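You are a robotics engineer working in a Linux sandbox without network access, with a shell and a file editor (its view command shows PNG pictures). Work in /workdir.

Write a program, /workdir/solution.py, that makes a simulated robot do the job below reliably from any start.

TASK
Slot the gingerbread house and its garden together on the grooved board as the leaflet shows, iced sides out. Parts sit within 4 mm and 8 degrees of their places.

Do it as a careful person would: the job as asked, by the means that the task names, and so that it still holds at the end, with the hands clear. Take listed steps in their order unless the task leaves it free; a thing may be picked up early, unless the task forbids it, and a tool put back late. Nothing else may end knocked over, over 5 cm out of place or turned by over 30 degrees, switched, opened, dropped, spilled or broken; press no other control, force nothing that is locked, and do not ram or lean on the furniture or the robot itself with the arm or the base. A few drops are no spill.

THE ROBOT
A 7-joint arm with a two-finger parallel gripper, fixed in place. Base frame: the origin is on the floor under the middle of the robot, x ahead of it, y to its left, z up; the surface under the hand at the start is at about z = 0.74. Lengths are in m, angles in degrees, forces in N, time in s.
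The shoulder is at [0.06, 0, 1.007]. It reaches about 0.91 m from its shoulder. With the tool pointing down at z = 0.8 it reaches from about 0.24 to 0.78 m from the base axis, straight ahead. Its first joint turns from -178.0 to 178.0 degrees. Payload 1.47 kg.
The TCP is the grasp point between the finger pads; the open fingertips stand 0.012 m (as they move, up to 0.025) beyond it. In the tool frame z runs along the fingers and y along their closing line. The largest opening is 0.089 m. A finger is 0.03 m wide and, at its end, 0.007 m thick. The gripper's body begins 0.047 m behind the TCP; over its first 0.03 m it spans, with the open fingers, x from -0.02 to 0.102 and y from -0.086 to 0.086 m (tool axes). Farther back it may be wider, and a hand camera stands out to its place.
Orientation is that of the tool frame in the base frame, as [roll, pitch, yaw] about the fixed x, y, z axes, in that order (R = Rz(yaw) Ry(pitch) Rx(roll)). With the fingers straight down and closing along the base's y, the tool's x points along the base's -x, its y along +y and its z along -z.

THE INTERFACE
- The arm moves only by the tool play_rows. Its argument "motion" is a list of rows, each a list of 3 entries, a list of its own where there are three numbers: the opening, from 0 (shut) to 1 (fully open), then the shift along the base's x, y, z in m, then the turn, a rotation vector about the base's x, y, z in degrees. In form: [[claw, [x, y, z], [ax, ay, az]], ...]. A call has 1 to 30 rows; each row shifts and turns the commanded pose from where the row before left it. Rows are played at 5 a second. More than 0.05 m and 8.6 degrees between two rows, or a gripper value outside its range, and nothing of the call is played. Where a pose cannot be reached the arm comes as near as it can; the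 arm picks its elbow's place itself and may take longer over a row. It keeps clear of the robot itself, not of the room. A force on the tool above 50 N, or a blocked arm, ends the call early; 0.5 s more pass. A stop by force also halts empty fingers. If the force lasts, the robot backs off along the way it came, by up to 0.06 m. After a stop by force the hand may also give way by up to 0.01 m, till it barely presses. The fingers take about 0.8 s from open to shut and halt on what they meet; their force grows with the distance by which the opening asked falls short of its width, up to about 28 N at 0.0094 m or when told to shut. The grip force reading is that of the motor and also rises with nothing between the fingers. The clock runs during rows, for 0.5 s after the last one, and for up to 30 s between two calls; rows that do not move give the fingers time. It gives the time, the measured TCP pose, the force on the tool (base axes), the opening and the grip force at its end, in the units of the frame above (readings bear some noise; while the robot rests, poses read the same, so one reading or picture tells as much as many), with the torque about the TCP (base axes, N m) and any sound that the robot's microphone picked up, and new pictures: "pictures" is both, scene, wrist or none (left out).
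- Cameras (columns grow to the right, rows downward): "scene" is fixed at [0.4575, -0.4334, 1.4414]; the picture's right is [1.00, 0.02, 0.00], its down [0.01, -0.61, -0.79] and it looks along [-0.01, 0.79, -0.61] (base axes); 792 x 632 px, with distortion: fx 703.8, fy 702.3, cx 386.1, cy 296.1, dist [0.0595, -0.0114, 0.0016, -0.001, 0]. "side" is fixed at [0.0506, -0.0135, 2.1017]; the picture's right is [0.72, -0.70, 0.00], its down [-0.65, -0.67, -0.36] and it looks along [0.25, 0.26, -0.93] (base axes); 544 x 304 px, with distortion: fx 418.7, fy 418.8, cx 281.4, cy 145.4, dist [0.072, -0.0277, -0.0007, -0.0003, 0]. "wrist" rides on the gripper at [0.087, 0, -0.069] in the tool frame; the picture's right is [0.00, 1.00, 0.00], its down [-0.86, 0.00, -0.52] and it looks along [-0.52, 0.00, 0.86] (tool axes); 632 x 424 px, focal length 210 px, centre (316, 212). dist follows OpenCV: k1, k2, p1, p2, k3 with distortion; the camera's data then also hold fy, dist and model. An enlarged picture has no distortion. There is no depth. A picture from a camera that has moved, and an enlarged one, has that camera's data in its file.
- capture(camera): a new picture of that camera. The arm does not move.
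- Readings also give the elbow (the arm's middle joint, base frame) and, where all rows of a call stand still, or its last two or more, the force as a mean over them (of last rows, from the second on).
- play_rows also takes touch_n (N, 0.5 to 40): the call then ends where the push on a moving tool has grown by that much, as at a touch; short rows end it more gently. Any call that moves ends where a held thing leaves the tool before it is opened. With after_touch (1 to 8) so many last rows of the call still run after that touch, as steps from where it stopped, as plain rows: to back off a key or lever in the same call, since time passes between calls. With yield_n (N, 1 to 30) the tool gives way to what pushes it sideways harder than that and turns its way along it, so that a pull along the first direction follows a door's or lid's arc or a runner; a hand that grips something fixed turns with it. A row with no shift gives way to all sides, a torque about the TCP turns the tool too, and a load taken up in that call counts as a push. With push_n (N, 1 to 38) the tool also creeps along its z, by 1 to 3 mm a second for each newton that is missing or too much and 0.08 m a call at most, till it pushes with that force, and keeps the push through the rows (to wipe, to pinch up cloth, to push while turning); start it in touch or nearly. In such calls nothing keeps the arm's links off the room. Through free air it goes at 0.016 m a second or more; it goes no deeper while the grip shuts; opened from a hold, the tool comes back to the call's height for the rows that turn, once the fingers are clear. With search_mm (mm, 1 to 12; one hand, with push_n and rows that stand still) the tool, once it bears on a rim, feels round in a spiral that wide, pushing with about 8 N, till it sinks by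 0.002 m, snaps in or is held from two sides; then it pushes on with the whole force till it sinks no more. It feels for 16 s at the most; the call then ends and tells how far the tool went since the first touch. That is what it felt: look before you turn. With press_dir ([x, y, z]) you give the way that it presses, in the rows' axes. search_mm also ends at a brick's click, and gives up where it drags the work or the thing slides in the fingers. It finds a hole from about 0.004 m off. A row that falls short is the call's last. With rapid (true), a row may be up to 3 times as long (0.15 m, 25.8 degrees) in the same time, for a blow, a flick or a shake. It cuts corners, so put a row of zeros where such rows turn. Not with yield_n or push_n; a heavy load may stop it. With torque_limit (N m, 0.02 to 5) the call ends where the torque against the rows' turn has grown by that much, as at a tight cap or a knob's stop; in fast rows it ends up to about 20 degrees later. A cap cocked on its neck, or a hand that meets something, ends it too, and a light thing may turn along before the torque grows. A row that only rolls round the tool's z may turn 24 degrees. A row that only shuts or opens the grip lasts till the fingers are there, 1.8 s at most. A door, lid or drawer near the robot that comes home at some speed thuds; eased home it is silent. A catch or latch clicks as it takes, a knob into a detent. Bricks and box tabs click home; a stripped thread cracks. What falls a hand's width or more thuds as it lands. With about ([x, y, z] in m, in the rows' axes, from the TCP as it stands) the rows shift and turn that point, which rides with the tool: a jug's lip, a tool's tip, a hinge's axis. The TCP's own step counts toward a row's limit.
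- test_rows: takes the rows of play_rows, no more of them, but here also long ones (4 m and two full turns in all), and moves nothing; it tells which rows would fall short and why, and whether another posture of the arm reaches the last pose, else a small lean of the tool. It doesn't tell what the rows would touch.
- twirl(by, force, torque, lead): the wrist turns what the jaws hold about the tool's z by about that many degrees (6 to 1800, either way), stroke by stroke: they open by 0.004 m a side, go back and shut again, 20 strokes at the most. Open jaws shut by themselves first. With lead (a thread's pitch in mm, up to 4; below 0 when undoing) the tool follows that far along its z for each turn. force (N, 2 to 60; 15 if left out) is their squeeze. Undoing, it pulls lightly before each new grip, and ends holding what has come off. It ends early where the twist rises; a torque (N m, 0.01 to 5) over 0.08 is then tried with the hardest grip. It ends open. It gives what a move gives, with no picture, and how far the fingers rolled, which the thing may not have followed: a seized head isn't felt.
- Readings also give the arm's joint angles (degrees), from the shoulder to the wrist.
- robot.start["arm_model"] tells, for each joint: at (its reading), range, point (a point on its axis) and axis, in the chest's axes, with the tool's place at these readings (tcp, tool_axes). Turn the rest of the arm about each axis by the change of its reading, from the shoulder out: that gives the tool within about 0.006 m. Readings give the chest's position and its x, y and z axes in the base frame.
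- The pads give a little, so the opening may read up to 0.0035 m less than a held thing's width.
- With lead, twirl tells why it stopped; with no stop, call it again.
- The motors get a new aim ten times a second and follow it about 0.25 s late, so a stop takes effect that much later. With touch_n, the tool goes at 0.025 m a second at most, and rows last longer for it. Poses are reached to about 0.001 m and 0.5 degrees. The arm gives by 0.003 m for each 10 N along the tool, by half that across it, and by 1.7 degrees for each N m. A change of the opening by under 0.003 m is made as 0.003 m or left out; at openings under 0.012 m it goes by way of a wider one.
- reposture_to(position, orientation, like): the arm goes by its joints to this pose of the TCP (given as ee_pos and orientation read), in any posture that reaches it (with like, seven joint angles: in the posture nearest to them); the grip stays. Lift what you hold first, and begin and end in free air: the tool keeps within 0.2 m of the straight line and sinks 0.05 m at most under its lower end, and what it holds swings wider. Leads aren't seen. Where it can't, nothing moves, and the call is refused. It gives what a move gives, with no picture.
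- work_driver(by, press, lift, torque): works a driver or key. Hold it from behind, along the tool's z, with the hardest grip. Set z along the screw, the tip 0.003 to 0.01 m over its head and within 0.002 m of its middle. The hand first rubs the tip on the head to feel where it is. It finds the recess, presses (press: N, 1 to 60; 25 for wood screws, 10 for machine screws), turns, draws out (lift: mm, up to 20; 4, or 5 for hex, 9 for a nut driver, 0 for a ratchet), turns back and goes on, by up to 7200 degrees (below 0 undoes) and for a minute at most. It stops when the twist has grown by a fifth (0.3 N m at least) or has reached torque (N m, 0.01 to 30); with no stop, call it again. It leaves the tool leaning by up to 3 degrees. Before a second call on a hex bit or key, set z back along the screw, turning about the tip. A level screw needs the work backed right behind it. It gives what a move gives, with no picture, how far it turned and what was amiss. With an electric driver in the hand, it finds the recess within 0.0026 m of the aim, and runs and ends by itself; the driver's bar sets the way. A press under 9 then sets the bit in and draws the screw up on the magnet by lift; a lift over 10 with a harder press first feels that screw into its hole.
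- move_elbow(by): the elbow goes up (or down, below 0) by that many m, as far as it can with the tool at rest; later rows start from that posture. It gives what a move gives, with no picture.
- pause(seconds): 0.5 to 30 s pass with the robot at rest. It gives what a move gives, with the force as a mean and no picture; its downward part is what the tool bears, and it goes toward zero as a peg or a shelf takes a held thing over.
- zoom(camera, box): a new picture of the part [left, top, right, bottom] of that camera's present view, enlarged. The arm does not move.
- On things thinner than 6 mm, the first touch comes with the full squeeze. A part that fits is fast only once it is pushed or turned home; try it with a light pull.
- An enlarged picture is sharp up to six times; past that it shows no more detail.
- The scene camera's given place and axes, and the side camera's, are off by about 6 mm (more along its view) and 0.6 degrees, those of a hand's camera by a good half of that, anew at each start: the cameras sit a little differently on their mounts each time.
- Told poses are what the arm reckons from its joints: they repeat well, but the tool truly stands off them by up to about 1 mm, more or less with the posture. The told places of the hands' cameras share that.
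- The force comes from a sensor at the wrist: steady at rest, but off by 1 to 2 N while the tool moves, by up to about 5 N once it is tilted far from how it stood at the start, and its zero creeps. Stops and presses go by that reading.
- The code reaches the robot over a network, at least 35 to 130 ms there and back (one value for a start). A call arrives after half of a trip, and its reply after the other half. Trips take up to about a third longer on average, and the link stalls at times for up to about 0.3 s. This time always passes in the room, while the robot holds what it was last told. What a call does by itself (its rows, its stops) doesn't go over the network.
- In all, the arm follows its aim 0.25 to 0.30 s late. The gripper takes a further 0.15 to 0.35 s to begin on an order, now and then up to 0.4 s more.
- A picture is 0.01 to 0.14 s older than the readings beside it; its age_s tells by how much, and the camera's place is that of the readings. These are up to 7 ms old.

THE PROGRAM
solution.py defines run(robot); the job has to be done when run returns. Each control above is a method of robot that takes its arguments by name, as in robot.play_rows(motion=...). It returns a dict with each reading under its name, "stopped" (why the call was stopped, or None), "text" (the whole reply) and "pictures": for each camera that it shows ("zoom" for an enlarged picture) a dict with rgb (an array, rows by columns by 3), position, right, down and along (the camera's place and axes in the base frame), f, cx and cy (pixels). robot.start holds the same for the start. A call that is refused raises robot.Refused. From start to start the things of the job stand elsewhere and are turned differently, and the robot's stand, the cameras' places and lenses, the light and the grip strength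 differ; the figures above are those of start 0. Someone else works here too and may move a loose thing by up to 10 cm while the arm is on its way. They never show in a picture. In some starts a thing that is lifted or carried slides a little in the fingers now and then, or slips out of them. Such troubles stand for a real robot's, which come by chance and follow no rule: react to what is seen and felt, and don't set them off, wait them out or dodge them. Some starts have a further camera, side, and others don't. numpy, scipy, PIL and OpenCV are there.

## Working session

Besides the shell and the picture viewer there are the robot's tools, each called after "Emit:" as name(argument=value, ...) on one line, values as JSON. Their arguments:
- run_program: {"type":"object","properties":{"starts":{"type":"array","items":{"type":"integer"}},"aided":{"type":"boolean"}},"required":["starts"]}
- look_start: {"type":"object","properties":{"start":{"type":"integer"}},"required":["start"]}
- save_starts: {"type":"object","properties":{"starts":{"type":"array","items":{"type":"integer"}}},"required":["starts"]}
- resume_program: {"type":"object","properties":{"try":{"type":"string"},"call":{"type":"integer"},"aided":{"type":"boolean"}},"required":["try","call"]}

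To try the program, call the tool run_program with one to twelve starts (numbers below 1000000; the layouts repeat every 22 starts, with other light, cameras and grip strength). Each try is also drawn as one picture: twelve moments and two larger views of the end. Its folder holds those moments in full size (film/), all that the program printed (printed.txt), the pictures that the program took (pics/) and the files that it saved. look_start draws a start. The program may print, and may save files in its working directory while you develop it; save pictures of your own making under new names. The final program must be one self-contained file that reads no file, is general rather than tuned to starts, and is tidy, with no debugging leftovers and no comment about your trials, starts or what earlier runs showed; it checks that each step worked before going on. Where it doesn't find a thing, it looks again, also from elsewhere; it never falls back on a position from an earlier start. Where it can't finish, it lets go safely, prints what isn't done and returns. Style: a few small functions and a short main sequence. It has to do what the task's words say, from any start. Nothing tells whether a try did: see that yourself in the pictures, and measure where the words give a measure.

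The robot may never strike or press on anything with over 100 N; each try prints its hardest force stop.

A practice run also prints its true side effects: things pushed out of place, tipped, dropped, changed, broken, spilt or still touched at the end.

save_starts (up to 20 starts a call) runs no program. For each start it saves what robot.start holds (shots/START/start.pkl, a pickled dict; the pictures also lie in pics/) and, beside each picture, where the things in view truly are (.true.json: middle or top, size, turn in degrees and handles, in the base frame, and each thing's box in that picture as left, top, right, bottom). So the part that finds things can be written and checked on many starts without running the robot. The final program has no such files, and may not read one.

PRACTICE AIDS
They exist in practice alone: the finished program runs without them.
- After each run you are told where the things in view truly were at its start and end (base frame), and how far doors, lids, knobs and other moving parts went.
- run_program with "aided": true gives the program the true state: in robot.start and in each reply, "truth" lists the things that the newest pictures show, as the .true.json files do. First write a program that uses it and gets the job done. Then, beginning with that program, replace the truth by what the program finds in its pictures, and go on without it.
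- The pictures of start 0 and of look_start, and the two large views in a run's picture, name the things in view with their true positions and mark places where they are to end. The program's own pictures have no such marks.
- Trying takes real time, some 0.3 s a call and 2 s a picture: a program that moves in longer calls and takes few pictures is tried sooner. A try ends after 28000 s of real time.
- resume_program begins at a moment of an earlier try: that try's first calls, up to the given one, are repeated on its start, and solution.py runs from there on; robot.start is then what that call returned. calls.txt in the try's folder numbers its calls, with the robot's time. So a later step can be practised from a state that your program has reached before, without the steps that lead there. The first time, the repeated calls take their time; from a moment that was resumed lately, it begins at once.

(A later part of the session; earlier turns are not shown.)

```bash
cd /workdir && cat src/f_job.py
```

```text
# ---------------------------------------------------------------- taking and placing

Job = collections.namedtuple('Job', 'part place depth')
SLIDE = 26                              # how far a part may have slid down between the fingers


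def approach(table, job, away_from):
    """Brings the open hand over a part. Gives the grip, the tool's pose for it and the spot that it suits, or None."""
    arm, part = table.arm, job.part
    for _ in range(4):
        arm.untwist()
        move = plan(table, *job, away_from)
        if move is None:
            return None
        grip, start, spot = move
        seen_at, arm.opening = part.pose, grip.opening
        table.go_to(shifted(start, HOVER * upward(start)))
        if table.track(part) and max(apart(seen_at, part.pose)) < 6:
            return grip, part.pose @ inv(seen_at) @ start, spot
    raise Mishap('it could not be measured')


def take(arm, part, grip, start):
    """Grips the part and lifts it out of its groove."""
    up = upward(start)
    if reach_for(arm, grip, start, up):
        arm.set_jaws(max(0, grip.width - (4 if part.kind == 'chimney' else 9)))    # no harder, since gingerbread dents
        if arm.gripping and arm.width < grip.width + 2:
            slack = inv(arm.hand.pose) @ start
            part.parent, part.local = arm.hand, shifted(inv(grip.tool), slack[:3, 3] * (1, 0, 1))
            part.missed, arm.load = [], True
            return arm.move(shifted(arm.aim, 14 * up), step=4)
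        arm.set_jaws(grip.opening)
    part.missed.append(grip)
    arm.glide(shifted(start, HOVER * up))
    raise Mishap('it could not be gripped')


def reach_for(arm, grip, start, up):
    """Brings the open fingers round a part. Tells whether nothing was in their way."""
    if not grip.edgewise:
        return arm.glide(start, step=5, touch_n=4)
    growth = start[:3, 2] * (tip_at(grip.width) - tip_at(arm.width))            # the fingers lengthen as they shut
    arm.glide(shifted(start, 11 * up + growth), step=5)
    arm.glide(shifted(start, -2.5 * up + growth), step=0.7, touch_n=3, settle=0)
    short = (arm.hand.pose - start)[:3, 3] @ up - growth @ up
    arm.move(shifted(arm.hand.pose, 0.8 * up - growth))
    return short < 3


def carry(table, part, grip, spot):
    """Brings the held part over a spot, no higher than the things on the way ask for, and measures it there."""
    arm = table.arm
    for looks_left in (3, 2, 1, 0):
        seen_at = pose_of(spot)
        above = raised(seen_at @ inv(part.local), spot.depth + 30)
        pivot = moved(part.local, part.middle * grip.edgewise)
        cloud = table.cloud(above, part, radius=900)
        things = cKDTree(cloud)
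        for height in np.arange(max(arm.aim[2, 3], above[2, 3]), 1100, 15):
            way = crossing(arm.aim, above, height, pivot)
            points = np.vstack([moved(tool @ part.local, part.cloud[::4]) for tool in way])
            if (points[:, 2].min() > TABLE_Z + 30 and things.query(points, distance_upper_bound=22)[0].min() > 22
                    and all(clearance(tool, arm.width, cloud) > 20 for tool in way)):
                break
        arm.travel(above, height, pivot)
        if grip.edgewise:                       # a part may swing between pads that hold only its edges
            tool = arm.hand.pose
            met = fit([arm.look()], table.things, {arm.hand: (2, 0, 2, 0, 5, 0)}, (14, 7, 3))[part]
            held, arm.hand.local = part.pose, tool
            if met > 0.5:
                part.hand_over(arm.hand, held)
        if not (spot.parent and looks_left) or table.track(spot.parent) and max(apart(seen_at, pose_of(spot))) < 6:
            return


def seat(arm, part, grip, spot):
    """Lowers the part by touch, trying again a little aside where it catches. Tells whether it went in."""
    home = pose_of(spot)
    goal, pivot = home @ inv(part.local), part.local[:3, 3]
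    short = lambda: arm.hand.pose[2, 3] - goal[2, 3]
    asides = [(0, 0), (-2.5, 0), (2.5, 0), (0, 1.5), (0, -1.5), (0, 0)]
    slide, force = SLIDE, 4
    if grip.edgewise:                           # such a hold is less exact, and bears less
        asides[1:1], slide, force = [(0, y) for y in (3, -3, 6, -6)], 6, 2.5
    arm.glide(raised(goal, spot.depth + 25), pivot, step=4, settle=0)
    highest = 0
    for aside in asides:
        target = shifted(goal, home[:3, :2] @ aside * (1, 1, 0))
        arm.move(raised(target, arm.aim[2, 3] - goal[2, 3]), settle=0, touch_n=force)
        arm.glide(raised(target, -3), pivot, step=force / 2, touch_n=force, settle=0)
        if 1.5 < short() < slide and spot.depth >= GROOVE and not grip.edgewise:
            arm.press([arm.aim] * 12, 6, yield_n=1.5)                           # the chamfers guide it in
        highest = max(highest, short())
        if short() < slide and (short() < max(2.5, highest - 4) or spot.depth != GROOVE):
            break
        arm.move(raised(arm.hand.pose, 2.5), step=3)
    return short() < slide


def lay_roof(arm, roof, home):
    """Lets a roof that stands in the hooks lean on the inner finger, and draws that finger to the ridge."""
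    arm.set_jaws(22)
    arm.move(raised(arm.aim, max(0, TIP - 22 - moved(roof.local, roof.cloud)[:, 2].min())), step=4)
    tips = moved(arm.aim, [(x, y, TIP) for x in (-16, 16) for y in (-11, 11)])
    tips = moved(inv(home @ pose(y=THICK / 2, rx=45)), tips)
    inner = tips[tips[:, 1] > tips[:, 1].mean()]
    tip = inner[inner[:, 2].argmin()]
    arm.move(shifted(arm.aim, (home @ pose(rx=45))[:3, 1:3] @ (np.array([55, 60]) - tip[1:])), step=3)


def in_place(table, job):
    part, home = job.part, table.board.pose @ job.place
    return part in table.things and part.parent is not table.arm.hand and any(
        norm(moved(home - part.pose, part.middle)) < 3.5 and apart(home @ turn, part.pose)[1] < 6
        for turn in alike(part))


def nudge(table, job):
    """Pushes a roof that lies too far along the ridge back by its end. False if that is not how the part lies."""
    arm, part, home = table.arm, job.part, table.board.pose @ job.place
    along = moved(inv(home) @ part.pose, part.middle)[0]
    if part.kind != 'roof' or abs(along) < 2 or not in_place(table, job._replace(place=job.place @ pose(along))):
        return False
    beside = home @ pose(*part.middle, rx=45) @ pose(math.copysign(85, along), 0, TIP - 8)
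    goal = min((beside @ pose(rz=roll) @ DOWN for roll in (0, 180)), key=lambda tool: abs(posture(tool)[1]))
    start = shifted(goal, home[:3, 0] * (along + math.copysign(6, along)))
    arm.opening = 0
    table.go_to(raised(start, HOVER))
    if arm.glide(start, step=5, touch_n=3):
        arm.glide(goal, step=1, touch_n=3)
        part.hand_over(table.board, shifted(part.pose, -along * home[:3, 0]))
    arm.through([within_reach(raised(start, z), (0, 0, TIP)) for z in (0, HOVER)])
    check(table, job)
    return True


def drag(table, job):
    """Slides a part that lies where it cannot be gripped out into the open. False if there is no way to."""
    arm, part = table.arm, job.part
    move = plan_drag(table, part)
    if move is None:
        return False
    start, end = move
    part.dragged.append((part.pose, end))
    arm.opening = 10
    back = -HOVER * start[:3, 2]
    table.go_to(shifted(start, back))
    if arm.glide(start, step=5, touch_n=3) and not arm.glide(raised(start, -22), step=2, touch_n=3, settle=0):
        shift = moved(end - part.pose, part.middle) * (1, 1, 0)
        arm.press(line(arm.aim, shifted(arm.aim, shift * (1 + 3 / norm(shift))), 3), 4)
        part.hand_over(None, end)
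    arm.through([raised(arm.aim, 8), shifted(arm.aim, 8 * UP + back)])
    part.missed = []
    recover(table, job)
    return True


def shift_part(table, job, away_from=None):
    """Moves a part to its place, or a step nearer to that, and looks whether it stays. False if it has no grip."""
    arm, part = table.arm, job.part
    move = approach(table, job, away_from)
    if move is None:
        return False
    grip, start, spot = move
    origin = Spot(part.parent, part.local, max(GROOVE, job.depth * (part.parent is table.board)))
    take(arm, part, grip, start)
    for spot in spot, origin:                   # a part that does not go in is put back
        carry(table, part, grip, spot)
        if seat(arm, part, grip, spot):
            break
    rest, arm.load = left_at(part, spot), False
    part.hand_over(arm.hand, pose_of(spot))
    if part.kind == 'roof' and spot.depth == HOOKED:
        rest = table.board.pose @ job.place
        lay_roof(arm, part, rest)
    else:
        arm.set_jaws(min(grip.opening, grip.width + 12))
    part.hand_over(spot.parent, rest)
    arm.glide(raised(arm.aim, 55), step=5)
    check(table, job)
    nudge(table, job)
    return True


def check(table, job):
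    if not table.confirm(job.part):
        recover(table, job)


def recover(table, job):
    """Finds a part that has gone astray, and the parts that it has knocked on its way."""
    part = job.part
    path = [moved(part.pose, part.middle)]
    views = table.locate(part, table.board.pose @ job.place)
    path.append(moved(part.pose, part.middle))
    near = {other: other.pose for other in table.parts(part)
            if norm((path - other.pose[:3, 3])[:, :2], axis=1).min() < 200}
    table.review(near, views)
    for other, before in near.items():          # of two with one outline, the knocked one stays near where it stood
        if other.kind == part.kind and apart(before, part.pose)[0] < apart(before, other.pose)[0]:
            part.parent, part.local, other.parent, other.local = other.parent, other.local, part.parent, part.local


def let_go(table):
    """Sets down by touch, on the bare table, whatever is still held, and lifts the open hand clear."""
    arm = table.arm
    for part in table.family(arm.hand)[1:]:
        if arm.load:
            arm.load = False
            for place in free_places(table, part)[:1]:
                over = from_polar(*to_polar(pose(*place))[:2], *to_polar(arm.aim)[2:])
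                arm.through(arm.route(arm.aim, over, table.top() + 150))
            arm.glide(raised(arm.aim, TABLE_Z - arm.aim[2, 3]), step=5, touch_n=4)
        arm.set_jaws(arm.width + 14)
        part.hand_over(None, part.pose)
    arm.glide(raised(arm.aim, 60))
    arm.opening = 30


def attempt(action, table, job, *details):
    """Does something with a part, and finds the part again if that goes wrong. False if it could not be begun."""
    try:
        return action(table, job, *details)
    except Mishap as mishap:
        print(f'Looking for the {job.part.name}: {mishap}.')
        let_go(table)
        recover(table, job)
        return True


def make_room(table, part, at, jobs):
    """Clears away one of these jobs' parts that is out of its rack and close to a part at a pose, the last first."""
    shadow = cKDTree(moved(at, part.cloud)[:, :2])
    close = [job for job in jobs[::-1] if job.part.parent in (None, table.board)
             and not (job.part.kind == part.kind == 'roof' and in_place(table, job))
             and shadow.query(moved(job.part.pose, job.part.cloud)[:, :2])[0].min() < 20 and can_lift(table, job.part)]
    return any(attempt(shift_part, table, job, moved(at, part.middle)) for job in close)


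def advance(table, earlier, job, later):
    """Makes one move toward getting a part to its place; with none to make, looks at the part again."""
    part, free = job.part, can_lift(table, job.part)
    if not (attempt(nudge, table, job)
            or make_room(table, part, table.board.pose @ job.place, later)
            or free and attempt(shift_part, table, job)
            or make_room(table, part, part.pose, later)
            or attempt(drag, table, job)
            or not free and attempt(shift_part, table, job)
            or make_room(table, part, part.pose, earlier)):
        part.missed = []
        recover(table, job)


def build(table, jobs):
    """Works on the first part that is not at its place, until a last look shows them all there."""
    tries = collections.Counter()
    while True:
        first = next((i for i, job in enumerate(jobs) if not in_place(table, job)), None)
        if first is None:
            table.review([job.part for job in jobs], table.look_round(table.board.pose[:3, 3], None, 160))
            if all(in_place(table, job) for job in jobs):
                return
            continue
        job = jobs[first]
        tries[first] += 1
        if tries[first] > 16:
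            raise Trouble(f'the {job.part.name} would not stay at its place')
        advance(table, jobs[:first], job, jobs[first + 1:])
        if in_place(table, job):
            job.part.hand_over(table.board, table.board.pose @ job.place)


def allot(table):
    """Gives each step its part, the nearer of two that are alike first."""
    spare = sorted(table.things, key=lambda thing: to_polar(thing.pose)[1])
    return [Job(spare.pop([thing.name for thing in spare].index(name)), place, depth) for name, place, depth in STEPS]


def run(robot):
    table, jobs = Table(Arm(robot)), []
    try:
        table.survey()
        jobs = allot(table)
        build(table, jobs)
    except (Trouble, Mishap, robot.Refused) as trouble:
        left = [job.part.name for job in jobs if not in_place(table, job)] if jobs else ['all parts']
        print(f'Stopped: {trouble}. Not in place: {", ".join(left)}.')
        with contextlib.suppress(robot.Refused):
            let_go(table)
```

```bash
cd /workdir && cat src/e_plan.py
```

```text
# ---------------------------------------------------------------- grips, and where they can lead

Grip = collections.namedtuple('Grip', 'cost tool width opening edgewise')       # tool: its pose in the part's frame
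Spot = collections.namedtuple('Spot', 'parent local depth')                     # depth: how far a part goes in there
GROOVE = 12                             # the depth of a spot between rails
HOOKED = 10                             # and of one in the gables' hooks
STAND = 14                              # a roof's lean when it is stood in the hooks
PINCHES = {                             # across which axis, width and middle there, starts and length of usable edge
    'gable': (0, 75.6, 0, [89.5], 8), 'short tree': (0, 49, 0, [27], 7), 'tall tree': (0, 52, 0, [26], 8),
    'wall': (2, 78, 39, [-60, -35, -10, 20, 45], 20), 'roof': (2, 85, 42.5, [-60, -35, -10, 20, 45], 25),
    'fence': (0, 64, 0, [17], 13), 'dog': (0, 60, 2, [37], 9)}


def roof_pose(side, lean):
    """A roof in the board's frame with its foot in the hooks of one side, leaning inward."""
    up_slope = THICK * math.sin(math.radians(45 - lean)) / math.sqrt(2)
    corner = pose(0, up_slope - HOOK[0], HOOK[1] + up_slope)
    return HOUSE @ pose(rz=90 * side) @ corner @ pose(rx=-lean) @ pose(y=-THICK / 2)


STEPS = (('window gable', HOUSE @ pose(y=42, rz=180), GROOVE),        # part, its place, how deep it goes in
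         ('door gable', HOUSE @ pose(y=-42), GROOVE),
         ('wall', HOUSE @ pose(x=-42, rz=-90), 100),
         ('wall', HOUSE @ pose(x=42, rz=90), 100),
         ('roof', roof_pose(-1, 45), HOOKED),
         ('roof', roof_pose(1, 45), HOOKED),
         ('chimney', HOUSE @ pose(y=25, z=130.3), 10),
         ('short tree', pose(98, 45), GROOVE),
         ('tall tree', pose(98, 45, rz=90), 67),
         ('fence', pose(-105, -80), GROOVE),
         ('fence', pose(15, -80), GROOVE),
         ('dog', pose(100, -50), GROOVE))


def alike(part):
    """The turns that leave a part looking as it did."""
    if part.kind == 'roof':
        return [np.eye(4), pose(z=85, ry=180)]
    return [np.eye(4)] + [pose(rz=180)] * (part.kind not in (*ONE_SIDED, 'dog'))


def lean_of(at):
    return math.degrees(math.asin(np.clip(at[2, 1], -1, 1)))


def tipped(part, at, lean):
    """The pose of a part that stands on an edge when it is tipped, within the play of a groove, to lean so far."""
    axis = np.cross(at[:3, 1], UP) / norm(at[:2, 1])
    foot = min(moved(at, part.cloud * (1, 0, 1)), key=lambda point: point[2])
    leaning = turned(at, (lean - lean_of(at)) * axis, foot + 6.5 * np.cross(axis, at[:3, 1]))
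    return raised(leaning, (abs(lean) - abs(lean_of(at))) / 16)


def face_grips(kind):
    """Grips on a part's faces, from all round its rim."""
    for heading, tilt in itertools.product((0, 90) if kind == 'chimney' else (0,), range(-180, 180, 10)):
        solid = moved(pose(rz=-heading), make_part(kind, np.eye(4)).solids['brown'][0])
        outline = solid[0, :, ::2] if heading == 0 else [(-12, 0), (12, 0), (12, 42), (-12, 42)]
        width = np.ptp(solid[..., 1])
        face = np.insert(inside(outline, 2), 1, 0, 1)
        axes = pose(ry=tilt) @ DOWN
        x, _, z = moved(inv(axes), face).T
        slides = np.arange(0, 45, 2)[:, None] * (axes[2] if abs(tilt) <= 50 else (0, 0, -1, 0))
        for shift in range(-140, 141, 5 if abs(tilt) <= 50 else 10):
            under = np.abs(x - slides[:, :1] - shift) < 16
            for overlap in (18, 20, 23, 26, 30, 36, 43, 50) * under[0].any().item():
                tip = z[under[0]].min() + overlap
                held = under & (z - slides[:, 2:3] < tip)
                reserve = 2 * (held.sum(1) > 30).sum()                 # how far the part may slide and still be held
                if held[0].sum() > 70:
                    lever = (face[held[0]].mean(0) - face.mean(0)) @ pose(ry=round(tilt / 101) * 90)[:3, 0]
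                    cost = (lever / 15) ** 2 + (200 / held[0].sum()) ** 2 + (45 / reserve) ** 2
                    yield Grip(cost, pose(rz=heading) @ axes @ pose(shift, 0, tip - TIP), width, width + 20, False)


def edge_grips(kind):
    """Grips on two edges of a part that lies flat, with the fingertips as deep as its lower face."""
    axis, width, middle, places, length = PINCHES[kind]
    pad = np.array([(x, 0, tip_at(width) - z) for x in range(-15, 16) for z in range(20)])
    for side, pitch, place in itertools.product((1, -1), range(-60, 61, 5), places):
        frame = shifted(np.eye(4), np.eye(3)[axis] * middle)
        frame[:3, 0], frame[:3, 2] = np.eye(3)[2 - axis], (0, side, 0)
        frame[:3, 1] = np.cross(frame[:3, 2], frame[:3, 0])
        x, _, z = moved(pose(ry=pitch), pad).T
        first = x[z > z.max() - THICK].min()
        shallow = z.max() - z[x <= first + length].max()
        tool = frame @ pose(place - first, 0, THICK / 2 - z.max(), ry=pitch)
        yield Grip(40 + axis * (place / 30) ** 2 / 2 + 2 * shallow ** 2, tool, width, min(width + 12, OPEN), True)


@functools.cache
def grips(kind):
    found = [*face_grips(kind), *(edge_grips(kind) if kind in PINCHES else ())]
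    return found + [grip._replace(tool=grip.tool @ pose(rz=180)) for grip in found]


def awkwardness(tools):
    stretch, roll = posture(raised(tools, 12))
    tilt = np.degrees(np.arccos(-tools[..., 2, 2].clip(-1, 1)))
    strains = (tilt / 28, (stretch - 600) / 20, (170 + 2 * tilt - stretch) / 20, (np.abs(roll) - 130) / 15)
    possible = (tilt < 66) & (125 + 1.4 * tilt < stretch) & (stretch < STRETCH) & (np.abs(roll) < 160)
    return np.where(possible, sum(strain.clip(0) ** 2 for strain in strains), np.inf)


def crowding(tools, opening, cloud):
    """The cost of how narrowly the hand passes things at these poses."""
    gap = 10
    for tool in tools:
        gap = min(gap, clearance(tool, opening, cloud))
        if gap < 3:
            return math.inf
    return (10 - gap) ** 2 / 8


def pose_of(spot):
    return spot.local if spot.parent is None else spot.parent.pose @ spot.local


def left_at(part, spot):
    """The pose that a part takes when it is let go at a spot; a tall one tips as far as a rack lets it."""
    at = pose_of(spot)
    if spot.parent is None:
        return flattened(part, at)
    tall = spot.parent.name == 'rack' and moved(at, part.middle)[2] > TABLE_Z + 50
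    return tipped(part, at, np.clip(2.4 * lean_of(at), -12, 12)) if tall else at


def ways_to_take(part, at):
    """Yields grips from above, each with the pose into which the shutting fingers bring the part."""
    standing = abs(lean_of(at)) < 16 and part.kind != 'chimney'
    for frame in [at] + [tipped(part, at, lean) for lean in (-8, 0, 8) if standing and abs(lean - lean_of(at)) > 3]:
        effort = abs(lean_of(frame) - lean_of(at)) / 2
        for grip in grips(part.kind):
            if frame[2, :3] @ grip.tool[:3, 2] < -0.4 and not (grip.edgewise and abs(frame[2, 1]) < 0.75):
                opening = min(OPEN, grip.opening + 2 * norm((frame - at) @ grip.tool[:, 3]))
                yield grip._replace(cost=grip.cost + effort, opening=opening), frame


def moves(table, part, at, spots):
    """Yields the ways to bring a part from a pose to one of the spots, best first: grip, tool pose there, spot."""
    picks = list(ways_to_take(part, at))
    tools = np.array([grip.tool for grip, _ in picks]).reshape(-1, 4, 4)
    starts = np.array([frame for _, frame in picks]).reshape(-1, 4, 4) @ tools
    ends = np.array([pose_of(spot) for spot in spots]).reshape(-1, 1, 4, 4) @ tools
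    costs = [grip.cost for grip, _ in picks] + awkwardness(starts) + awkwardness(ends)
    costs[np.outer([spot.depth > GROOVE for spot in spots], [grip.edgewise for grip, _ in picks]) > 0] = math.inf
    around = functools.cache(lambda j: table.cloud(pose_of(spots[j]), part))
    here = table.cloud(at, part)
    with_part = np.vstack([here, moved(at, part.cloud)])

    @functools.cache
    def at_start(i):
        grip = picks[i][0]
        if any(max(apart(grip.tool, other.tool)) < 9 for other in part.missed):
            return math.inf
        if grip.edgewise:
            return crowding(way_up(raised(starts[i], 5), upward(starts[i])), grip.opening, here)
        cost = crowding(way_up(raised(starts[i], 2), upward(starts[i])), grip.opening, with_part)
        return cost + (cost < math.inf and crowding(way_up(starts[i]), grip.width, here) / 4)

    queue = sorted((costs[j, i], False, j, i) for j, i in np.argwhere(costs < math.inf))
    hopeless = set()
    while queue:
        cost, checked, j, i = heapq.heappop(queue)
        grip = picks[i][0]
        if checked:
            yield grip, starts[i], spots[j]
        elif i not in hopeless:
            end = raised(ends[j, i], 5 * grip.edgewise)
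            cost += crowding([end], grip.width, around(j))
            if cost < math.inf and at_start(i) == math.inf:
                hopeless.add(i)
            elif cost < math.inf:
                cost += at_start(i) + crowding(way_up(end), min(grip.opening, grip.width + 12), around(j))
                if cost < math.inf:
                    heapq.heappush(queue, (cost, True, j, i))


def entries(table, part, place, depth):
    """The spots at which a part may be set down to end at its place."""
    if part.kind == 'roof':
        place = roof_pose(np.sign(place[0, 3] - HOUSE[0, 3]), STAND)
    if part.kind == 'fence':
        place = tipped(part, place, 4)          # away from the eaves
    return [Spot(table.board, place @ turn, depth) for turn in alike(part)]


def stands(table, part, turns):
    """Spots in free grooves, for a part that is turned in its plane by one of these angles."""
    spots = []
    for thing, turn in itertools.product(table.holders(), turns):
        others = cKDTree(table.cloud(thing.pose, part, thing))
        corners = moved(pose(ry=turn), part.solids['brown'][0][0])
        foot = corners[corners[:, 2] < corners[:, 2].min() + 5]
        standing = pose(-foot[:, 0].mean(), 0, -foot[:, 2].min(), ry=turn)
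        for (groove, room), heading, lean in itertools.product(thing.grooves, (0, 180), (-5, 5)):
            spot = Spot(thing, tipped(part, groove @ pose(rz=heading) @ standing, lean), GROOVE)
            if np.ptp(foot[:, 0]) < 2 * room and others.query(moved(pose_of(spot), part.cloud[::3]))[0].min() > 10:
                spots.append(spot)
    return spots


def free_places(table, part):
    """Places on the bare table that have room for a part, the handiest first."""
    size = norm(part.cloud - part.middle, axis=1).max()
    things = cKDTree(table.cloud(table.board.pose, part, radius=900)[:, :2])
    places = level_grid(SHOULDER, 750, 20)[..., :2].reshape(-1, 2).astype(float)
    margins = [cv2.pointPolygonTest(table.corners, place, True) - 15 for place in places]
    spare = np.minimum(things.query(places)[0], margins) - size
    worth = np.where(spare > 0, np.minimum(spare, 60) - np.abs(norm(places - SHOULDER[:2], axis=1) - 530) / 4, -np.inf)
    chosen = []
    while len(chosen) < 10 and worth.max() > -60:
        chosen.append(places[worth.argmax()])
        worth[norm(places - chosen[-1], axis=1) < 70] = -np.inf
    return chosen


def beds(table, part, leans, turn=0):
    """Spots on the bare table, for a part that is turned so in its plane and leans by one of these angles."""
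    spots = []
    for place, lean, heading in itertools.product(free_places(table, part), leans, range(0, 360, 30)):
        lying = pose(rx=lean, rz=heading) @ pose(ry=turn) @ pose(*-part.middle)
        spots.append(Spot(None, shifted(lying, (*place, TABLE_Z - moved(lying, part.cloud)[:, 2].min())), 0))
    return spots


def stages(table, part, place, depth):
    """Yields groups of spots, from the part's place back to those that only bring it a step nearer."""
    yield entries(table, part, place, depth)
    yield beds(table, part, [0]) if part.kind == 'chimney' else stands(table, part, [0] + [180] * (part.kind == 'roof'))
    if part.kind in ('wall', 'roof'):
        yield stands(table, part, (90, -90))
    yield beds(table, part, (90, -90))
    if part.kind != 'chimney':                  # one that stands on its side is leant over and let lie down
        yield beds(table, part, (30, -30), math.degrees(math.atan2(-part.pose[2, 0], part.pose[2, 2])))


def intruders(part, at, cloud):
    """How many of the points lie well within a part at a pose."""
    points = moved(inv(at), cloud)
    points = points[(np.abs(points - part.middle) < (80, part.cloud[:, 1].max() - 1, 70)).all(1)]
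    outline = np.float32(OUTLINES[part.kind])
    return sum(cv2.pointPolygonTest(outline, point, True) > 2 for point in points[:, ::2].tolist())


def is_free(table, part, way, *left_out):
    """Whether a part can pass through these poses without running into anything."""
    cloud = table.cloud(part.pose, part, *left_out)
    return max(intruders(part, at, cloud) for at in way) <= intruders(part, part.pose, cloud) + 1


def can_lift(table, part):
    return is_free(table, part, line(part.pose, raised(part.pose, 150), 4), *table.holders())


def plan(table, part, place, depth, away_from=None):
    """The best move to the part's place, or else to a spot from which it can be gripped better; None if it has none.

    With away_from, the move only clears the part off the board and away from that point."""
    nearer = []
    for spots in stages(table, part, place, depth):
        if away_from is not None:
            spots = [spot for spot in spots if spot.parent is not table.board
                     and norm(moved(pose_of(spot), part.middle) - away_from) > 130]
        tried = []
        for grip, start, spot in itertools.islice(moves(table, part, part.pose, spots), 300):
            if sum(spot is other for other in tried) >= (1 if any(nearer) else 6):
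                continue
            tried.append(spot)
            onward = (next(moves(table, part, left_at(part, spot), group), None) for group in nearer)
            if (not any(nearer) or any(onward)) and table.arm.can_go(start, pose_of(spot) @ grip.tool):
                return grip, start, spot
        nearer.append(spots)
    return None


def room(table, part, at):
    """The gap, up to 12, that the hand can keep in gripping a part at a pose; less for poor grips or under eaves."""
    cloud, points, choice = table.cloud(at, part), moved(at, part.cloud), grips(part.kind)
    tools = at @ np.array([grip.tool for grip in choice])
    costs = awkwardness(tools) + [grip.cost + 99 * (part.kind in PINCHES and not grip.edgewise) for grip in choice]
    gap = lambda i: min(clearance(raised(tools[i], z), choice[i].opening, cloud, TABLE_Z - 10) for z in (5, 50))
    roofed = cKDTree(cloud[cloud[:, 2] > points[:, 2].max(), :2]).query(points[:, :2])[0].min() < 3
    return max(min(12, gap(i)) - costs[i] / 4 for i in np.argsort(costs)[:48:3]) - 10 * roofed


def drags(table, part):
    """The poses to which a lying part can be slid in a straight line, those with the most room first."""
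    things = cKDTree(table.cloud(part.pose, part, radius=500)[:, :2])
    margin = lambda at: cv2.pointPolygonTest(table.corners, moved(at, part.middle)[:2].tolist(), True)
    stuck = [(end - start)[:3, 3] for start, end in part.dragged
             if norm(moved(start - part.pose, part.middle)) < 10]
    found = []
    for heading in range(0, 360, 10):
        at, direction = part.pose, pose(rz=heading)[:3, 0]
        if any(direction @ shift > 0.8 * norm(shift) for shift in stuck):
            continue
        for distance in range(20, 250, 20):
            before, at = at, shifted(at, 20 * direction)
            if things.query(moved(at, part.cloud[::3])[:, :2])[0].min() > 5:
                at = flattened(part, at)
            if margin(at) < min(80, margin(before)) or not is_free(table, part, line(before, at, 4)):
                break
            visits = sum(norm(moved(start - at, part.middle)) < 40 for start, _ in part.dragged)
            found.append((distance / 50 + 3 * visits - room(table, part, at), at))
    return [at for _, at in sorted(found, key=lambda option: option[0])]


def plan_drag(table, part):
    """Where shut fingertips can press on a lying part to slide it into the open, and its pose then; or None."""
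    if moved(part.pose, part.middle)[2] > TABLE_Z + 50 or abs(lean_of(part.pose)) < 30 and part.kind != 'chimney':
        return None
    face = part.middle + (0, math.copysign(part.cloud[:, 1].max(), part.pose[2, 1]), 0)
    axes = np.array([pose(rz=bearing) @ pose(ry=tilt) @ pose(rz=roll - bearing) @ DOWN @ pose(z=-TIP)
                     for tilt in (0, 20, 40, 55) for bearing in range(0, 360, 30 if tilt else 360)
                     for roll in range(0, 360, 30)])
    cloud = table.cloud(part.pose, part, radius=500)
    for end in drags(table, part)[:10]:
        first, last = (shifted(axes, moved(at, face) + 12 * UP) for at in (part.pose, end))
        costs = awkwardness(first) + awkwardness(last)
        for i in np.argsort(costs)[:np.isfinite(costs).sum()]:
            back = -axes[i, :3, 2]
            way = [*way_up(first[i], back), *line(first[i], last[i], 25), *way_up(last[i], back)]
            if all(clearance(tool, 10, cloud) > 5 for tool in way):
                return first[i], end
    return None
```

```bash
cd /workdir && cat src/c_arm.py; cat mk.sh hook.py hook_more.py; cat ed.py chk.py
```

```text
# ---------------------------------------------------------------- the arm

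SHOULDER = np.array([60, 0, 1007])
STRETCH = 632                           # the most that is asked of the arm, from shoulder to wrist
OPEN, TIP = 89, 24.5                    # the jaws' largest opening; shut fingertips beyond the TCP
HOVER = 55                              # how far over a grip the hand looks at a part
DOWN, UP = pose(rx=180), np.array([0, 0, 1])


class Trouble(Exception):
    """The job cannot go on."""


class Mishap(Exception):
    """A move went wrong, and may be tried again."""


def tip_at(opening):
    """How far the fingertips stand beyond the TCP; they swing on an arc."""
    return math.sqrt(52 ** 2 - (opening / 2 - 10) ** 2) - 27


def hand_boxes(opening):
    """The hand as boxes (x0, x1, y0, y1, z0, z1) in the tool frame; the last two are its camera."""
    half, tip, link = opening / 2, tip_at(opening), 55 + 0.35 * opening
    finger = [(-16, 16, half, half + 7, tip - 40, tip), (-8, 8, half + 7, half + 14, -14, tip - 10),
              (-14, 14, half, half + 17, -47, -14)]
    return np.array(finger + [(x0, x1, -y1, -y0, z0, z1) for x0, x1, y0, y1, z0, z1 in finger] + [
        (-7, 7, -link, link, -65, -38), (-27, 27, -53, 53, -70, -48), (-38, 38, -53, 53, -150, -70),
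        (-58, -35, -20, 20, -120, -82), (-45, 45, -45, 45, -300, -150),
        (37, 90, -7, 7, -135, -90), (76, 110, -13, 13, -100, -66)])


def posture(tools):
    """How far the arm is stretched, and how far its last joint is rolled, at these poses."""
    x, y, z = np.einsum('...i,...ij->j...', tools[..., :3, 3] - 247 * tools[..., :3, 2] - SHOULDER, tools[..., :3, :3])
    return np.hypot(z, np.hypot(x, y) - 76), np.degrees(np.arctan2(y, x))


def hang(tool, opening):
    """How far the hand's lowest point lies under the TCP."""
    boxes = hand_boxes(opening)
    return -np.minimum(boxes[:, ::2] * tool[2, :3], boxes[:, 1::2] * tool[2, :3]).sum(1).min()


def clearance(tool, opening, cloud, floor=TABLE_Z):
    """The gap, up to 30, between the hand or the wrist joint and the nearest of the points, or the table."""
    low, high = hand_boxes(opening).T.reshape(3, 2, -1, 1).swapaxes(0, 1)
    x, y, z = points = tool[:3, :3].T @ (cloud - tool[:3, 3]).T
    near = points.compress((np.abs(x - 25) < 115) & (np.abs(y) < 116) & (np.abs(z + 140) < 195), axis=1)[:, None]
    gap = norm(near - near.clip(low, high), axis=0).min(initial=30)
    roll = math.radians(posture(tool)[1])
    wrist = np.array([-76 * math.cos(roll), -76 * math.sin(roll), -247])
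    wrist_gap = norm(points - wrist[:, None], axis=0).min(initial=moved(tool, wrist)[2] - TABLE_Z) - 58
    return min(gap, wrist_gap, tool[2, 3] - hang(tool, opening) - floor)


def upward(tool):
    """The direction that is most nearly up and square to the fingers' closing line."""
    up = np.cross(tool[:3, 1], np.cross(UP, tool[:3, 1]))
    return up / norm(up)


def way_up(tool, up=UP):
    """A pose, and those on the way out from it: first in this direction, then straight up."""
    return [shifted(tool, min(step, HOVER) * up + max(step - HOVER, 0) * UP) for step in range(0, 170, 12)]


def within_reach(tool, pivot):
    """The pose, leant toward the robot about a point of the tool frame as far as the reach needs."""
    pivot = moved(tool, pivot)
    axis = np.cross(pivot - SHOULDER, UP)
    for _ in range(120):
        if posture(tool)[0] <= STRETCH:
            break
        tool = turned(tool, 0.5 * axis / norm(axis), pivot)
    return tool


def to_polar(tool):
    """Bearing, radius and height of a pose, with its roll and its two leans as seen from the first joint."""
    x, y, z = tool[:3, 3] - SHOULDER * (1, 1, 0)
    bearing = math.degrees(math.atan2(y, x))
    axes = (pose(rz=-bearing) @ tool @ DOWN)[:3, :3]
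    return np.array([bearing, math.hypot(x, y), z, *Rotation.from_matrix(axes).as_euler('zyx', degrees=True)])


def from_polar(bearing, radius, z, roll=0, lean_in=0, lean_aside=0):
    return (pose(*SHOULDER[:2], rz=bearing) @ pose(radius, 0, z, rx=lean_aside) @ pose(ry=lean_in) @ pose(rz=roll)
            @ DOWN)


def crossing(start, end, height, pivot):
    """A straight way from above one pose to above another, on which the hand never rolls past its stop."""
    a, b = to_polar(start), to_polar(end)
    count = math.ceil(max(norm((end - start)[:2, 3]) / 30, *np.abs(b - a)[3:] / (7, 5, 5), 1))
    poses = []
    for t in np.linspace(0, 1, count + 1):
        bearing, radius = to_polar(shifted(start, (end - start)[:3, 3] * t))[:2]
        radius = max(radius, min(a[1], b[1], 450))
        poses.append(within_reach(from_polar(bearing, radius, height, *(a + (b - a) * t)[3:]), pivot))
    return poses


def rows_through(start, poses, opening):
    """The rows of a motion through the poses, rounded as the robot takes them, and the poses that they lead to."""
    rows, aims = [], [start]
    for goal in poses:
        shift, turn = (goal - aims[-1])[:3, 3].round(1), turn_between(aims[-1], goal).round(1)
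        rows.append([round(opening / OPEN, 2), (shift / 1000).tolist(), turn.tolist()])
        aims.append(shifted(turned(aims[-1], turn, aims[-1][:3, 3]), shift))
    return rows, aims


class Arm:
    """Moves the hand, keeps track of the pose it was last told to take, and takes the pictures."""

    def __init__(self, robot):
        self.robot, self.opening = robot, 30
        self.load = False               # whether it carries something
        self.hand = Thing('hand', {}, np.eye(4))
        self.take(robot.start)
        self.aim = self.hand.pose
        pictures = robot.start['pictures']
        self.cameras = {'wrist': Camera(pictures['wrist'], self.aim), 'scene': Camera(pictures['scene'], np.eye(4))}

    def take(self, reading):
        self.hand.local = pose(*np.multiply(reading['ee_pos'], 1000), *reading['orientation'])
        self.width, self.joints = reading['width'] * 1000, reading['joint angles']
        self.gripping = self.width > 3 and reading['grasp_force'] > 2

    def follow(self, poses, settle=2, **options):
        """Goes through the poses. Returns False if something stopped the hand on the way."""
        poses = list(poses)
        poses += [poses[-1] if poses else self.aim] * settle
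        for first in range(0, len(poses), 30):
            rows, aims = rows_through(self.aim, poses[first:first + 30], self.opening)
            reading = self.robot.play_rows(motion=rows, **options)
            self.take(reading)
            self.aim = aims[-1]
            stopped = reading['stopped'] or 'out of reach' * ('out of reach' in reading['text'])
            if 'line' in stopped:
                passed = [p for a, b in zip(aims, aims[1:]) for p in line(a, b, 0.25)]
                self.aim = min(passed, key=lambda p: sum(apart(p, self.hand.pose)))
            elif stopped:
                self.aim = self.hand.pose
            if self.load and not self.gripping:
                self.load = False
                raise Mishap('it slipped out of the fingers')
            if stopped:
                return False
        return True

    def move(self, goal, step=10, **options):
        return self.follow(line(self.aim, goal, step), **options)

    def press(self, poses, force, **options):
        """Goes through the poses, at whatever height keeps up a downward force."""
        self.follow(poses, settle=0, push_n=force, press_dir=[0, 0, -1], **options)
        self.aim = raised(self.hand.pose, -0.55 * force)                        # the arm gives by that much

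    def set_jaws(self, opening):
        self.opening = min(opening, OPEN)
        if not self.follow([], settle=3):
            self.follow([], settle=3)

    def glide(self, goal, pivot=(0, 0, TIP), step=10, **options):
        """A straight move, leaning where the reach needs it."""
        return self.through([within_reach(stop, pivot) for stop in line(self.aim, goal, step)], **options)

    def through(self, stops, **options):
        return self.follow([p for a, b in zip([self.aim] + stops, stops) for p in line(a, b, 45)], **options)

    def route(self, start, goal, height, pivot=(0, 0, TIP)):
        """Up to the height, across, and down to the goal."""
        height = max(height, start[2, 3], goal[2, 3])
        up, down = ([within_reach(stop, pivot) for stop in line(end, raised(end, height - end[2, 3]), 30)]
                    for end in (start, goal))
        return up + crossing(start, goal, height, pivot)[1:-1] + down[::-1] + [within_reach(goal, pivot)]

    def travel(self, goal, height, pivot=(0, 0, TIP)):
        """Goes along the route. If stopped, comes back the same way and tries once more from the usual posture."""
        for _ in range(2):
            start = self.aim
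            if self.through(self.route(start, goal, height, pivot)):
                drift = (self.hand.pose - self.aim)[:3, 3]                      # the reckoning is put right by it
                self.aim = shifted(self.aim, drift - 0.75 * drift.clip(-1, 1))
                return
            self.through(self.route(self.aim, raised(start, max(0, height - start[2, 3])), height, pivot))
            self.reposture()
        raise Mishap('the hand was stopped on its way')

    def can_go(self, first, second):
        """Whether the arm can get to one pose and from there to another."""
        stops = [self.route(a, b, max(a[2, 3], b[2, 3]) + 60) for a, b in ((self.aim, first), (first, second))]
        poses = [way[int(i)] for way in stops for i in np.linspace(0, len(way) - 1, 15)]
        return 'would fall short' not in self.robot.test_rows(motion=rows_through(self.aim, poses, self.opening)[0])

    def reposture(self):
        """Goes high up and brings the arm back to its usual posture, as far as that can be done."""
        bearing, _, height, roll = to_polar(self.aim)[:4]
        goal = from_polar(bearing, 490, max(height, 1080), np.clip(roll, -150, 150))
        angles = Rotation.from_matrix(goal[:3, :3]).as_euler('xyz', degrees=True)
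        if not self.through(self.route(self.aim, goal, 1080)):
            with contextlib.suppress(self.robot.Refused):
                self.take(self.robot.move_elbow(by=0.3))
            self.through(self.route(self.aim, goal, 1080))
        with contextlib.suppress(self.robot.Refused):
            self.take(self.robot.reposture_to(position=(goal[:3, 3] / 1000).tolist(), orientation=angles.tolist(),
                                              like=[bearing, 0, 0, 110, 0, 50, -roll]))
            self.aim = self.hand.pose

    def untwist(self):
        """Puts the posture right, should a move have flipped the wrist or swung the shoulder round."""
        if abs(self.joints[4]) > 90 or self.joints[5] < -20 or abs(self.joints[2]) > 100:
            self.reposture()

    def view(self, camera, picture):
        blockers = [moved(self.hand.pose, box(*limits)) for limits in hand_boxes(self.width)]
        if camera == 'wrist':
            return View(picture, self.cameras[camera], self.hand.pose, blockers[:-2])
        return View(picture, self.cameras[camera], np.eye(4), blockers)

    def look(self, camera='wrist'):
        return self.view(camera, self.robot.capture(camera=camera)['pictures'][camera])

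    def look_closely(self, camera, point, span):
        """An enlarged picture that shows span mm round the point, as far as the camera's view goes."""
        whole = self.view(camera, self.robot.start['pictures'][camera])
        middle = whole.project(np.eye(4), point)
        size = whole.size * np.clip(span * whole.focal[1] / norm(point - whole.pose[:3, 3]) / whole.size[1], 1 / 6, 0.9)
        corner = np.clip(middle - size / 2, 0, whole.size - size)
        limits = [int(value) for value in (*corner, *(corner + size))]
        return self.view(camera, self.robot.zoom(camera=camera, box=limits)['pictures']['zoom'])


cat src/*.py hook.py hook_more.py > solution.py; echo "_DROPS=${1:-dict()}" >> solution.py


# ==== dev hook
import pickle as _pickle
_LOG=open('dev.log','w'); _LOOKS=[]; _T={}; _CALLS=[]
def say(*a):
    print(*a,file=_LOG,flush=True)
def _r(v,n=1): return '['+' '.join('%.*f'%(n,x) for x in np.ravel(v))+']'
def _six(P): return _r(np.r_[P[:3,3],turn_between(np.eye(4),P)])
class _Proxy:
    def __init__(s,r): s.r=r; s.start=r.start; s.Refused=r.Refused; s.n=0; s.truth=r.start.get('truth') or []
    def __getattr__(s,name):
        f=getattr(s.r,name)
        def g(**k):
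            rep=f(**k); s.n+=1; s.last=rep
            _CALLS.append((s.n,name,k,{a:b for a,b in rep.items() if a not in('pictures','truth')}))
            if rep.get('truth') and rep.get('pictures'): s.truth=rep['truth']
            if name=='play_rows':
                t=rep['text']
                odd=[l for l in t.splitlines() if any(w in l for w in ('sound','fell short','left','heard'))]
                if odd or (rep['stopped'] and 'as much as was asked' not in rep['stopped']): say('   !',s.n,str(rep['stopped'])[:90],[o[:60] for o in odd if 'stopped' not in o],'t',rep['time_s'])
            for cam,p in (rep.get('pictures') or {}).items():
                t=_T.get('table')
                if t:
                    al=t.things+[t.arm.hand]
                    _LOOKS.append(dict(n=s.n,cam=k.get('camera'),key=cam,meta={a:b for a,b in p.items() if a!='rgb'},hand=t.arm.hand.pose,width=t.arm.width,stage=_T.get('stage'),part=t.things.index(_T['part']) if _T.get('part') in t.things else None,
                        cams={a:b.local for a,b in t.arm.cameras.items()},things=[(x.name,al.index(x.parent) if x.parent in al else None,x.local) for x in t.things],slack=[x.slack for x in t.things],room=(t.corners,t.walls),truth=rep.get('truth')))
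            return rep
        return g
def _mid(part):
    c=np.vstack([s.reshape(-1,3) for g in part.solids.values() for s in g]); return (c.min(0)+c.max(0))/2
def _true(part,P=None):
    P=part.pose if P is None else P
    m=moved(P,_mid(part)); c=[t for t in _T['robot'].truth if t['name'].endswith(part.name)]
    if not c: return 'no truth'
    t=min(c,key=lambda t:norm(np.array(t['centre'])*1e3-m))
    y=math.degrees(math.atan2(P[1,0],P[0,0]))
    return 'true-est %s yaw %.0f tilt %s'%(_r(P[:3,:3].T@(np.array(t['centre'])*1e3-m)),(t['yaw']-y+180)%360-180,t['tilt'])
def _wrap(name,before=None,after=None,owner=None):
    f=getattr(owner,name) if owner else globals()[name]
    def g(*a,**k):
        if before: before(*a,**k)
        r=f(*a,**k)
        if after: after(r,*a,**k)
        return r
    setattr(owner,name,g) if owner else globals().__setitem__(name,g)
def _stage(n):
    def b(*a,**k): _T['stage']=n
    return b
def _n(): return _T['robot'].n
def _tilt(T): return round(math.degrees(math.acos(-T[2,2].clip(-1,1))))
_wrap('survey',lambda t:_T.__setitem__('table',t),lambda r,t:say('survey n=%d board'%_n(),_six(t.board.pose)),Table)
_wrap('recognise',None,lambda r,t,root,*a: say('  recognise',root.name,r,_r(root.pose[:3,3])) if not r or _T.get('stage') else None,Table)
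def _build_b(t,job,away=None):
    part,place,_=job
    _T['stage']='take'
    if _T.get('part') is not part: _T['part']=part; _T['k']=[s[1] is place for s in STEPS].index(True); say('== %s n=%d'%(part.name,_n()))
def _placed_a(r,t,job,away=None):
    part,place,_=job
    if r: say('  in place' if away is None else '  CLEARED',in_place(t,job),_six(inv(t.board.pose@place@pose(*part.middle))@part.pose@pose(*part.middle)))
_wrap('shift_part',_build_b,_placed_a)
_wrap('plan_drag',None,lambda r,t,part: say('  drag tilt',_tilt(r[0]),_r((r[1]-part.pose)[:3,3],0)) if r else say('  no drag'))
_wrap('review',lambda t,parts,v:(say('  review n=%d'%_n(),len(parts)),_T.__setitem__('stage','review')),None,Table)
_wrap('plan',None,lambda r,t,part,*a: say('  no plan') if r is None else say('  plan %s%d > %s %d depth %d'%('E' if r[0].edgewise else 'F',_tilt(r[1]),r[2].parent and r[2].parent.name,_tilt(pose_of(r[2])@r[0].tool),r[2].depth)))
_wrap('take',_stage('take'),lambda r,arm,part,grip,*a: say('  held n=%d w %.1f/%.1f'%(_n(),arm.width,grip.width)))
_wrap('reach_for',None,lambda r,arm,grip,start,up: say('  reach n=%d'%_n(),r,_r((inv(start)@arm.hand.pose)[:3,3])) if grip.edgewise or not r else None)
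def _measure_a(r,t,thing,*a): say('  measure n=%d'%_n(),thing.name,'%.2f'%r,_true(thing) if not thing.grooves else _true(_T['part']))
_wrap('measure',None,_measure_a,Table)
_wrap('locate',lambda *a:_T.__setitem__('stage','locate'),None,Table)
_wrap('identify',None,lambda r,t,part,pl,g: say('  identify n=%d'%_n(),part.name,r,'%.2f'%_T['share'],_r(pl,0),_r(part.pose[:3,3],0),'normal',_r(part.pose[:3,1],2),_true(part)),Table)
_wrap('iced_behind',None,lambda r,*a: say('  iced %.3f'%r))
_wrap('reposture',lambda a:say('  REPOSTURE',_r(a.joints,0)),lambda r,a:say('  >',_r(a.joints,0)),Arm)
_wrap('explain',None,lambda r,*a:_T.__setitem__('share',r[0]),Table)
_wrap('carry',_stage('carry'))
def _seat_b(arm,part,grip,spot): _T['stage']='seat'; _T['home']=pose_of(spot)
_wrap('seat',_seat_b,lambda *a:_T.__setitem__('stage','placed'))
def _glide_a(r,arm,*a,**k):
    if k.get('touch_n') and _T.get('stage')=='seat':
        say('  touch' if not r else '  no touch','n=%d'%_n(),_six(inv(_T['home'])@_T['part'].pose))
_wrap('glide',None,_glide_a,Arm)
_wrap('press',None,lambda r,arm,*a,**k: say('  pressed',_six(inv(_T['home'])@_T['part'].pose)) if _T['stage']=='seat' else None,Arm)
_travel=Arm.travel
def _travel_drop(arm,goal,height,pivot=(0,0,TIP)):
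    if _T.get('stage')=='carry' and _DROPS.get(_T['k']):
        f=_DROPS.pop(_T['k']); way=arm.route(arm.aim,goal,height,pivot)
        way=[p for a,b in zip([arm.aim]+way,way) for p in line(a,b,45)]; i=max(1,int(f*len(way)))
        arm.through(way[:i],settle=0); w=arm.opening; arm.load=None; arm.opening=arm.width+10
        arm.through(way[i:i+4],settle=0); arm.set_jaws(w); say('  LET FALL at',_r(arm.hand.pose[:3,3],0))
        raise Mishap('let fall')
    return _travel(arm,goal,height,pivot)
Arm.travel=_travel_drop
_run=run
def run(robot):
    _T['robot']=p=_Proxy(robot)
    global _DROPS
    if isinstance(_DROPS,tuple):
        g=np.random.default_rng(int(abs(sum(robot.start['ee_pos']))*1e5+_DROPS[0]*1000)); _DROPS={k:round(g.uniform(.15,.9),2) for k in range(*_DROPS[1:]) if g.random()<_DROPS[0]}; say('drops',_DROPS)
    try: _run(p)
    finally:
        _pickle.dump(dict(looks=_LOOKS,calls=_CALLS,start={k:v for k,v in robot.start.items() if k!='pictures'}),open('looks.pkl','wb'))
_SKEW={}
_entries=entries
def entries(table,part,place,depth):
    return _entries(table,part,place,depth) if _T.get('k') not in _SKEW else [s._replace(local=shifted(s.local,place[:3,0]*_SKEW[_T['k']])) for s in _entries(table,part,place,depth)]
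def _off(t,job): return _r(moved(inv(t.board.pose@job.place)@job.part.pose,job.part.middle)-job.part.middle)
_wrap('nudge',lambda t,j:_T.__setitem__('off',_off(t,j)),lambda r,t,j: say('  NUDGED n=%d'%_n(),_T['off'],'>',_off(t,j)) if r else None)
def sub(f,a,b):
    s=open(f).read(); assert s.count(a)==1,(f,a,s.count(a)); open(f,'w').write(s.replace(a,b))
def between(f,a,b,new):
    s=open(f).read(); i=s.index(a); j=s.index(b,i) if b else len(s); open(f,'w').write(s[:i]+new+s[j:])
A,B,C,D,E,F=['src/'+x for x in ('a_model.py','b_vision.py','c_arm.py','d_table.py','e_plan.py','f_job.py')]
"""lines: start, board x y yaw, then x y of fence dog wall roof door fence short tall wall roof window chimney (mm)"""
from dev import *
names='fence,dog,wall,roof,door gable,fence,short tree,tall tree,wall,roof,window gable,chimney'.split(',')
for l in sys.stdin:
    v=list(map(float,l.split()))
    if not v: continue
    P=moved(inv(pose(v[1],v[2],0,rz=v[3])),np.insert(np.reshape(v[4:],(12,2)),2,0,1))
    e=[min(norm((moved(pl,mid(make_part(n,pose())))-p)[:2]) for m,pl,_ in STEPS if m==n) for n,p in zip(names,P)]
    print(int(v[0]),'worst %.1f (%s)'%(max(e),names[np.argmax(e)]),np.round(e,1))
```

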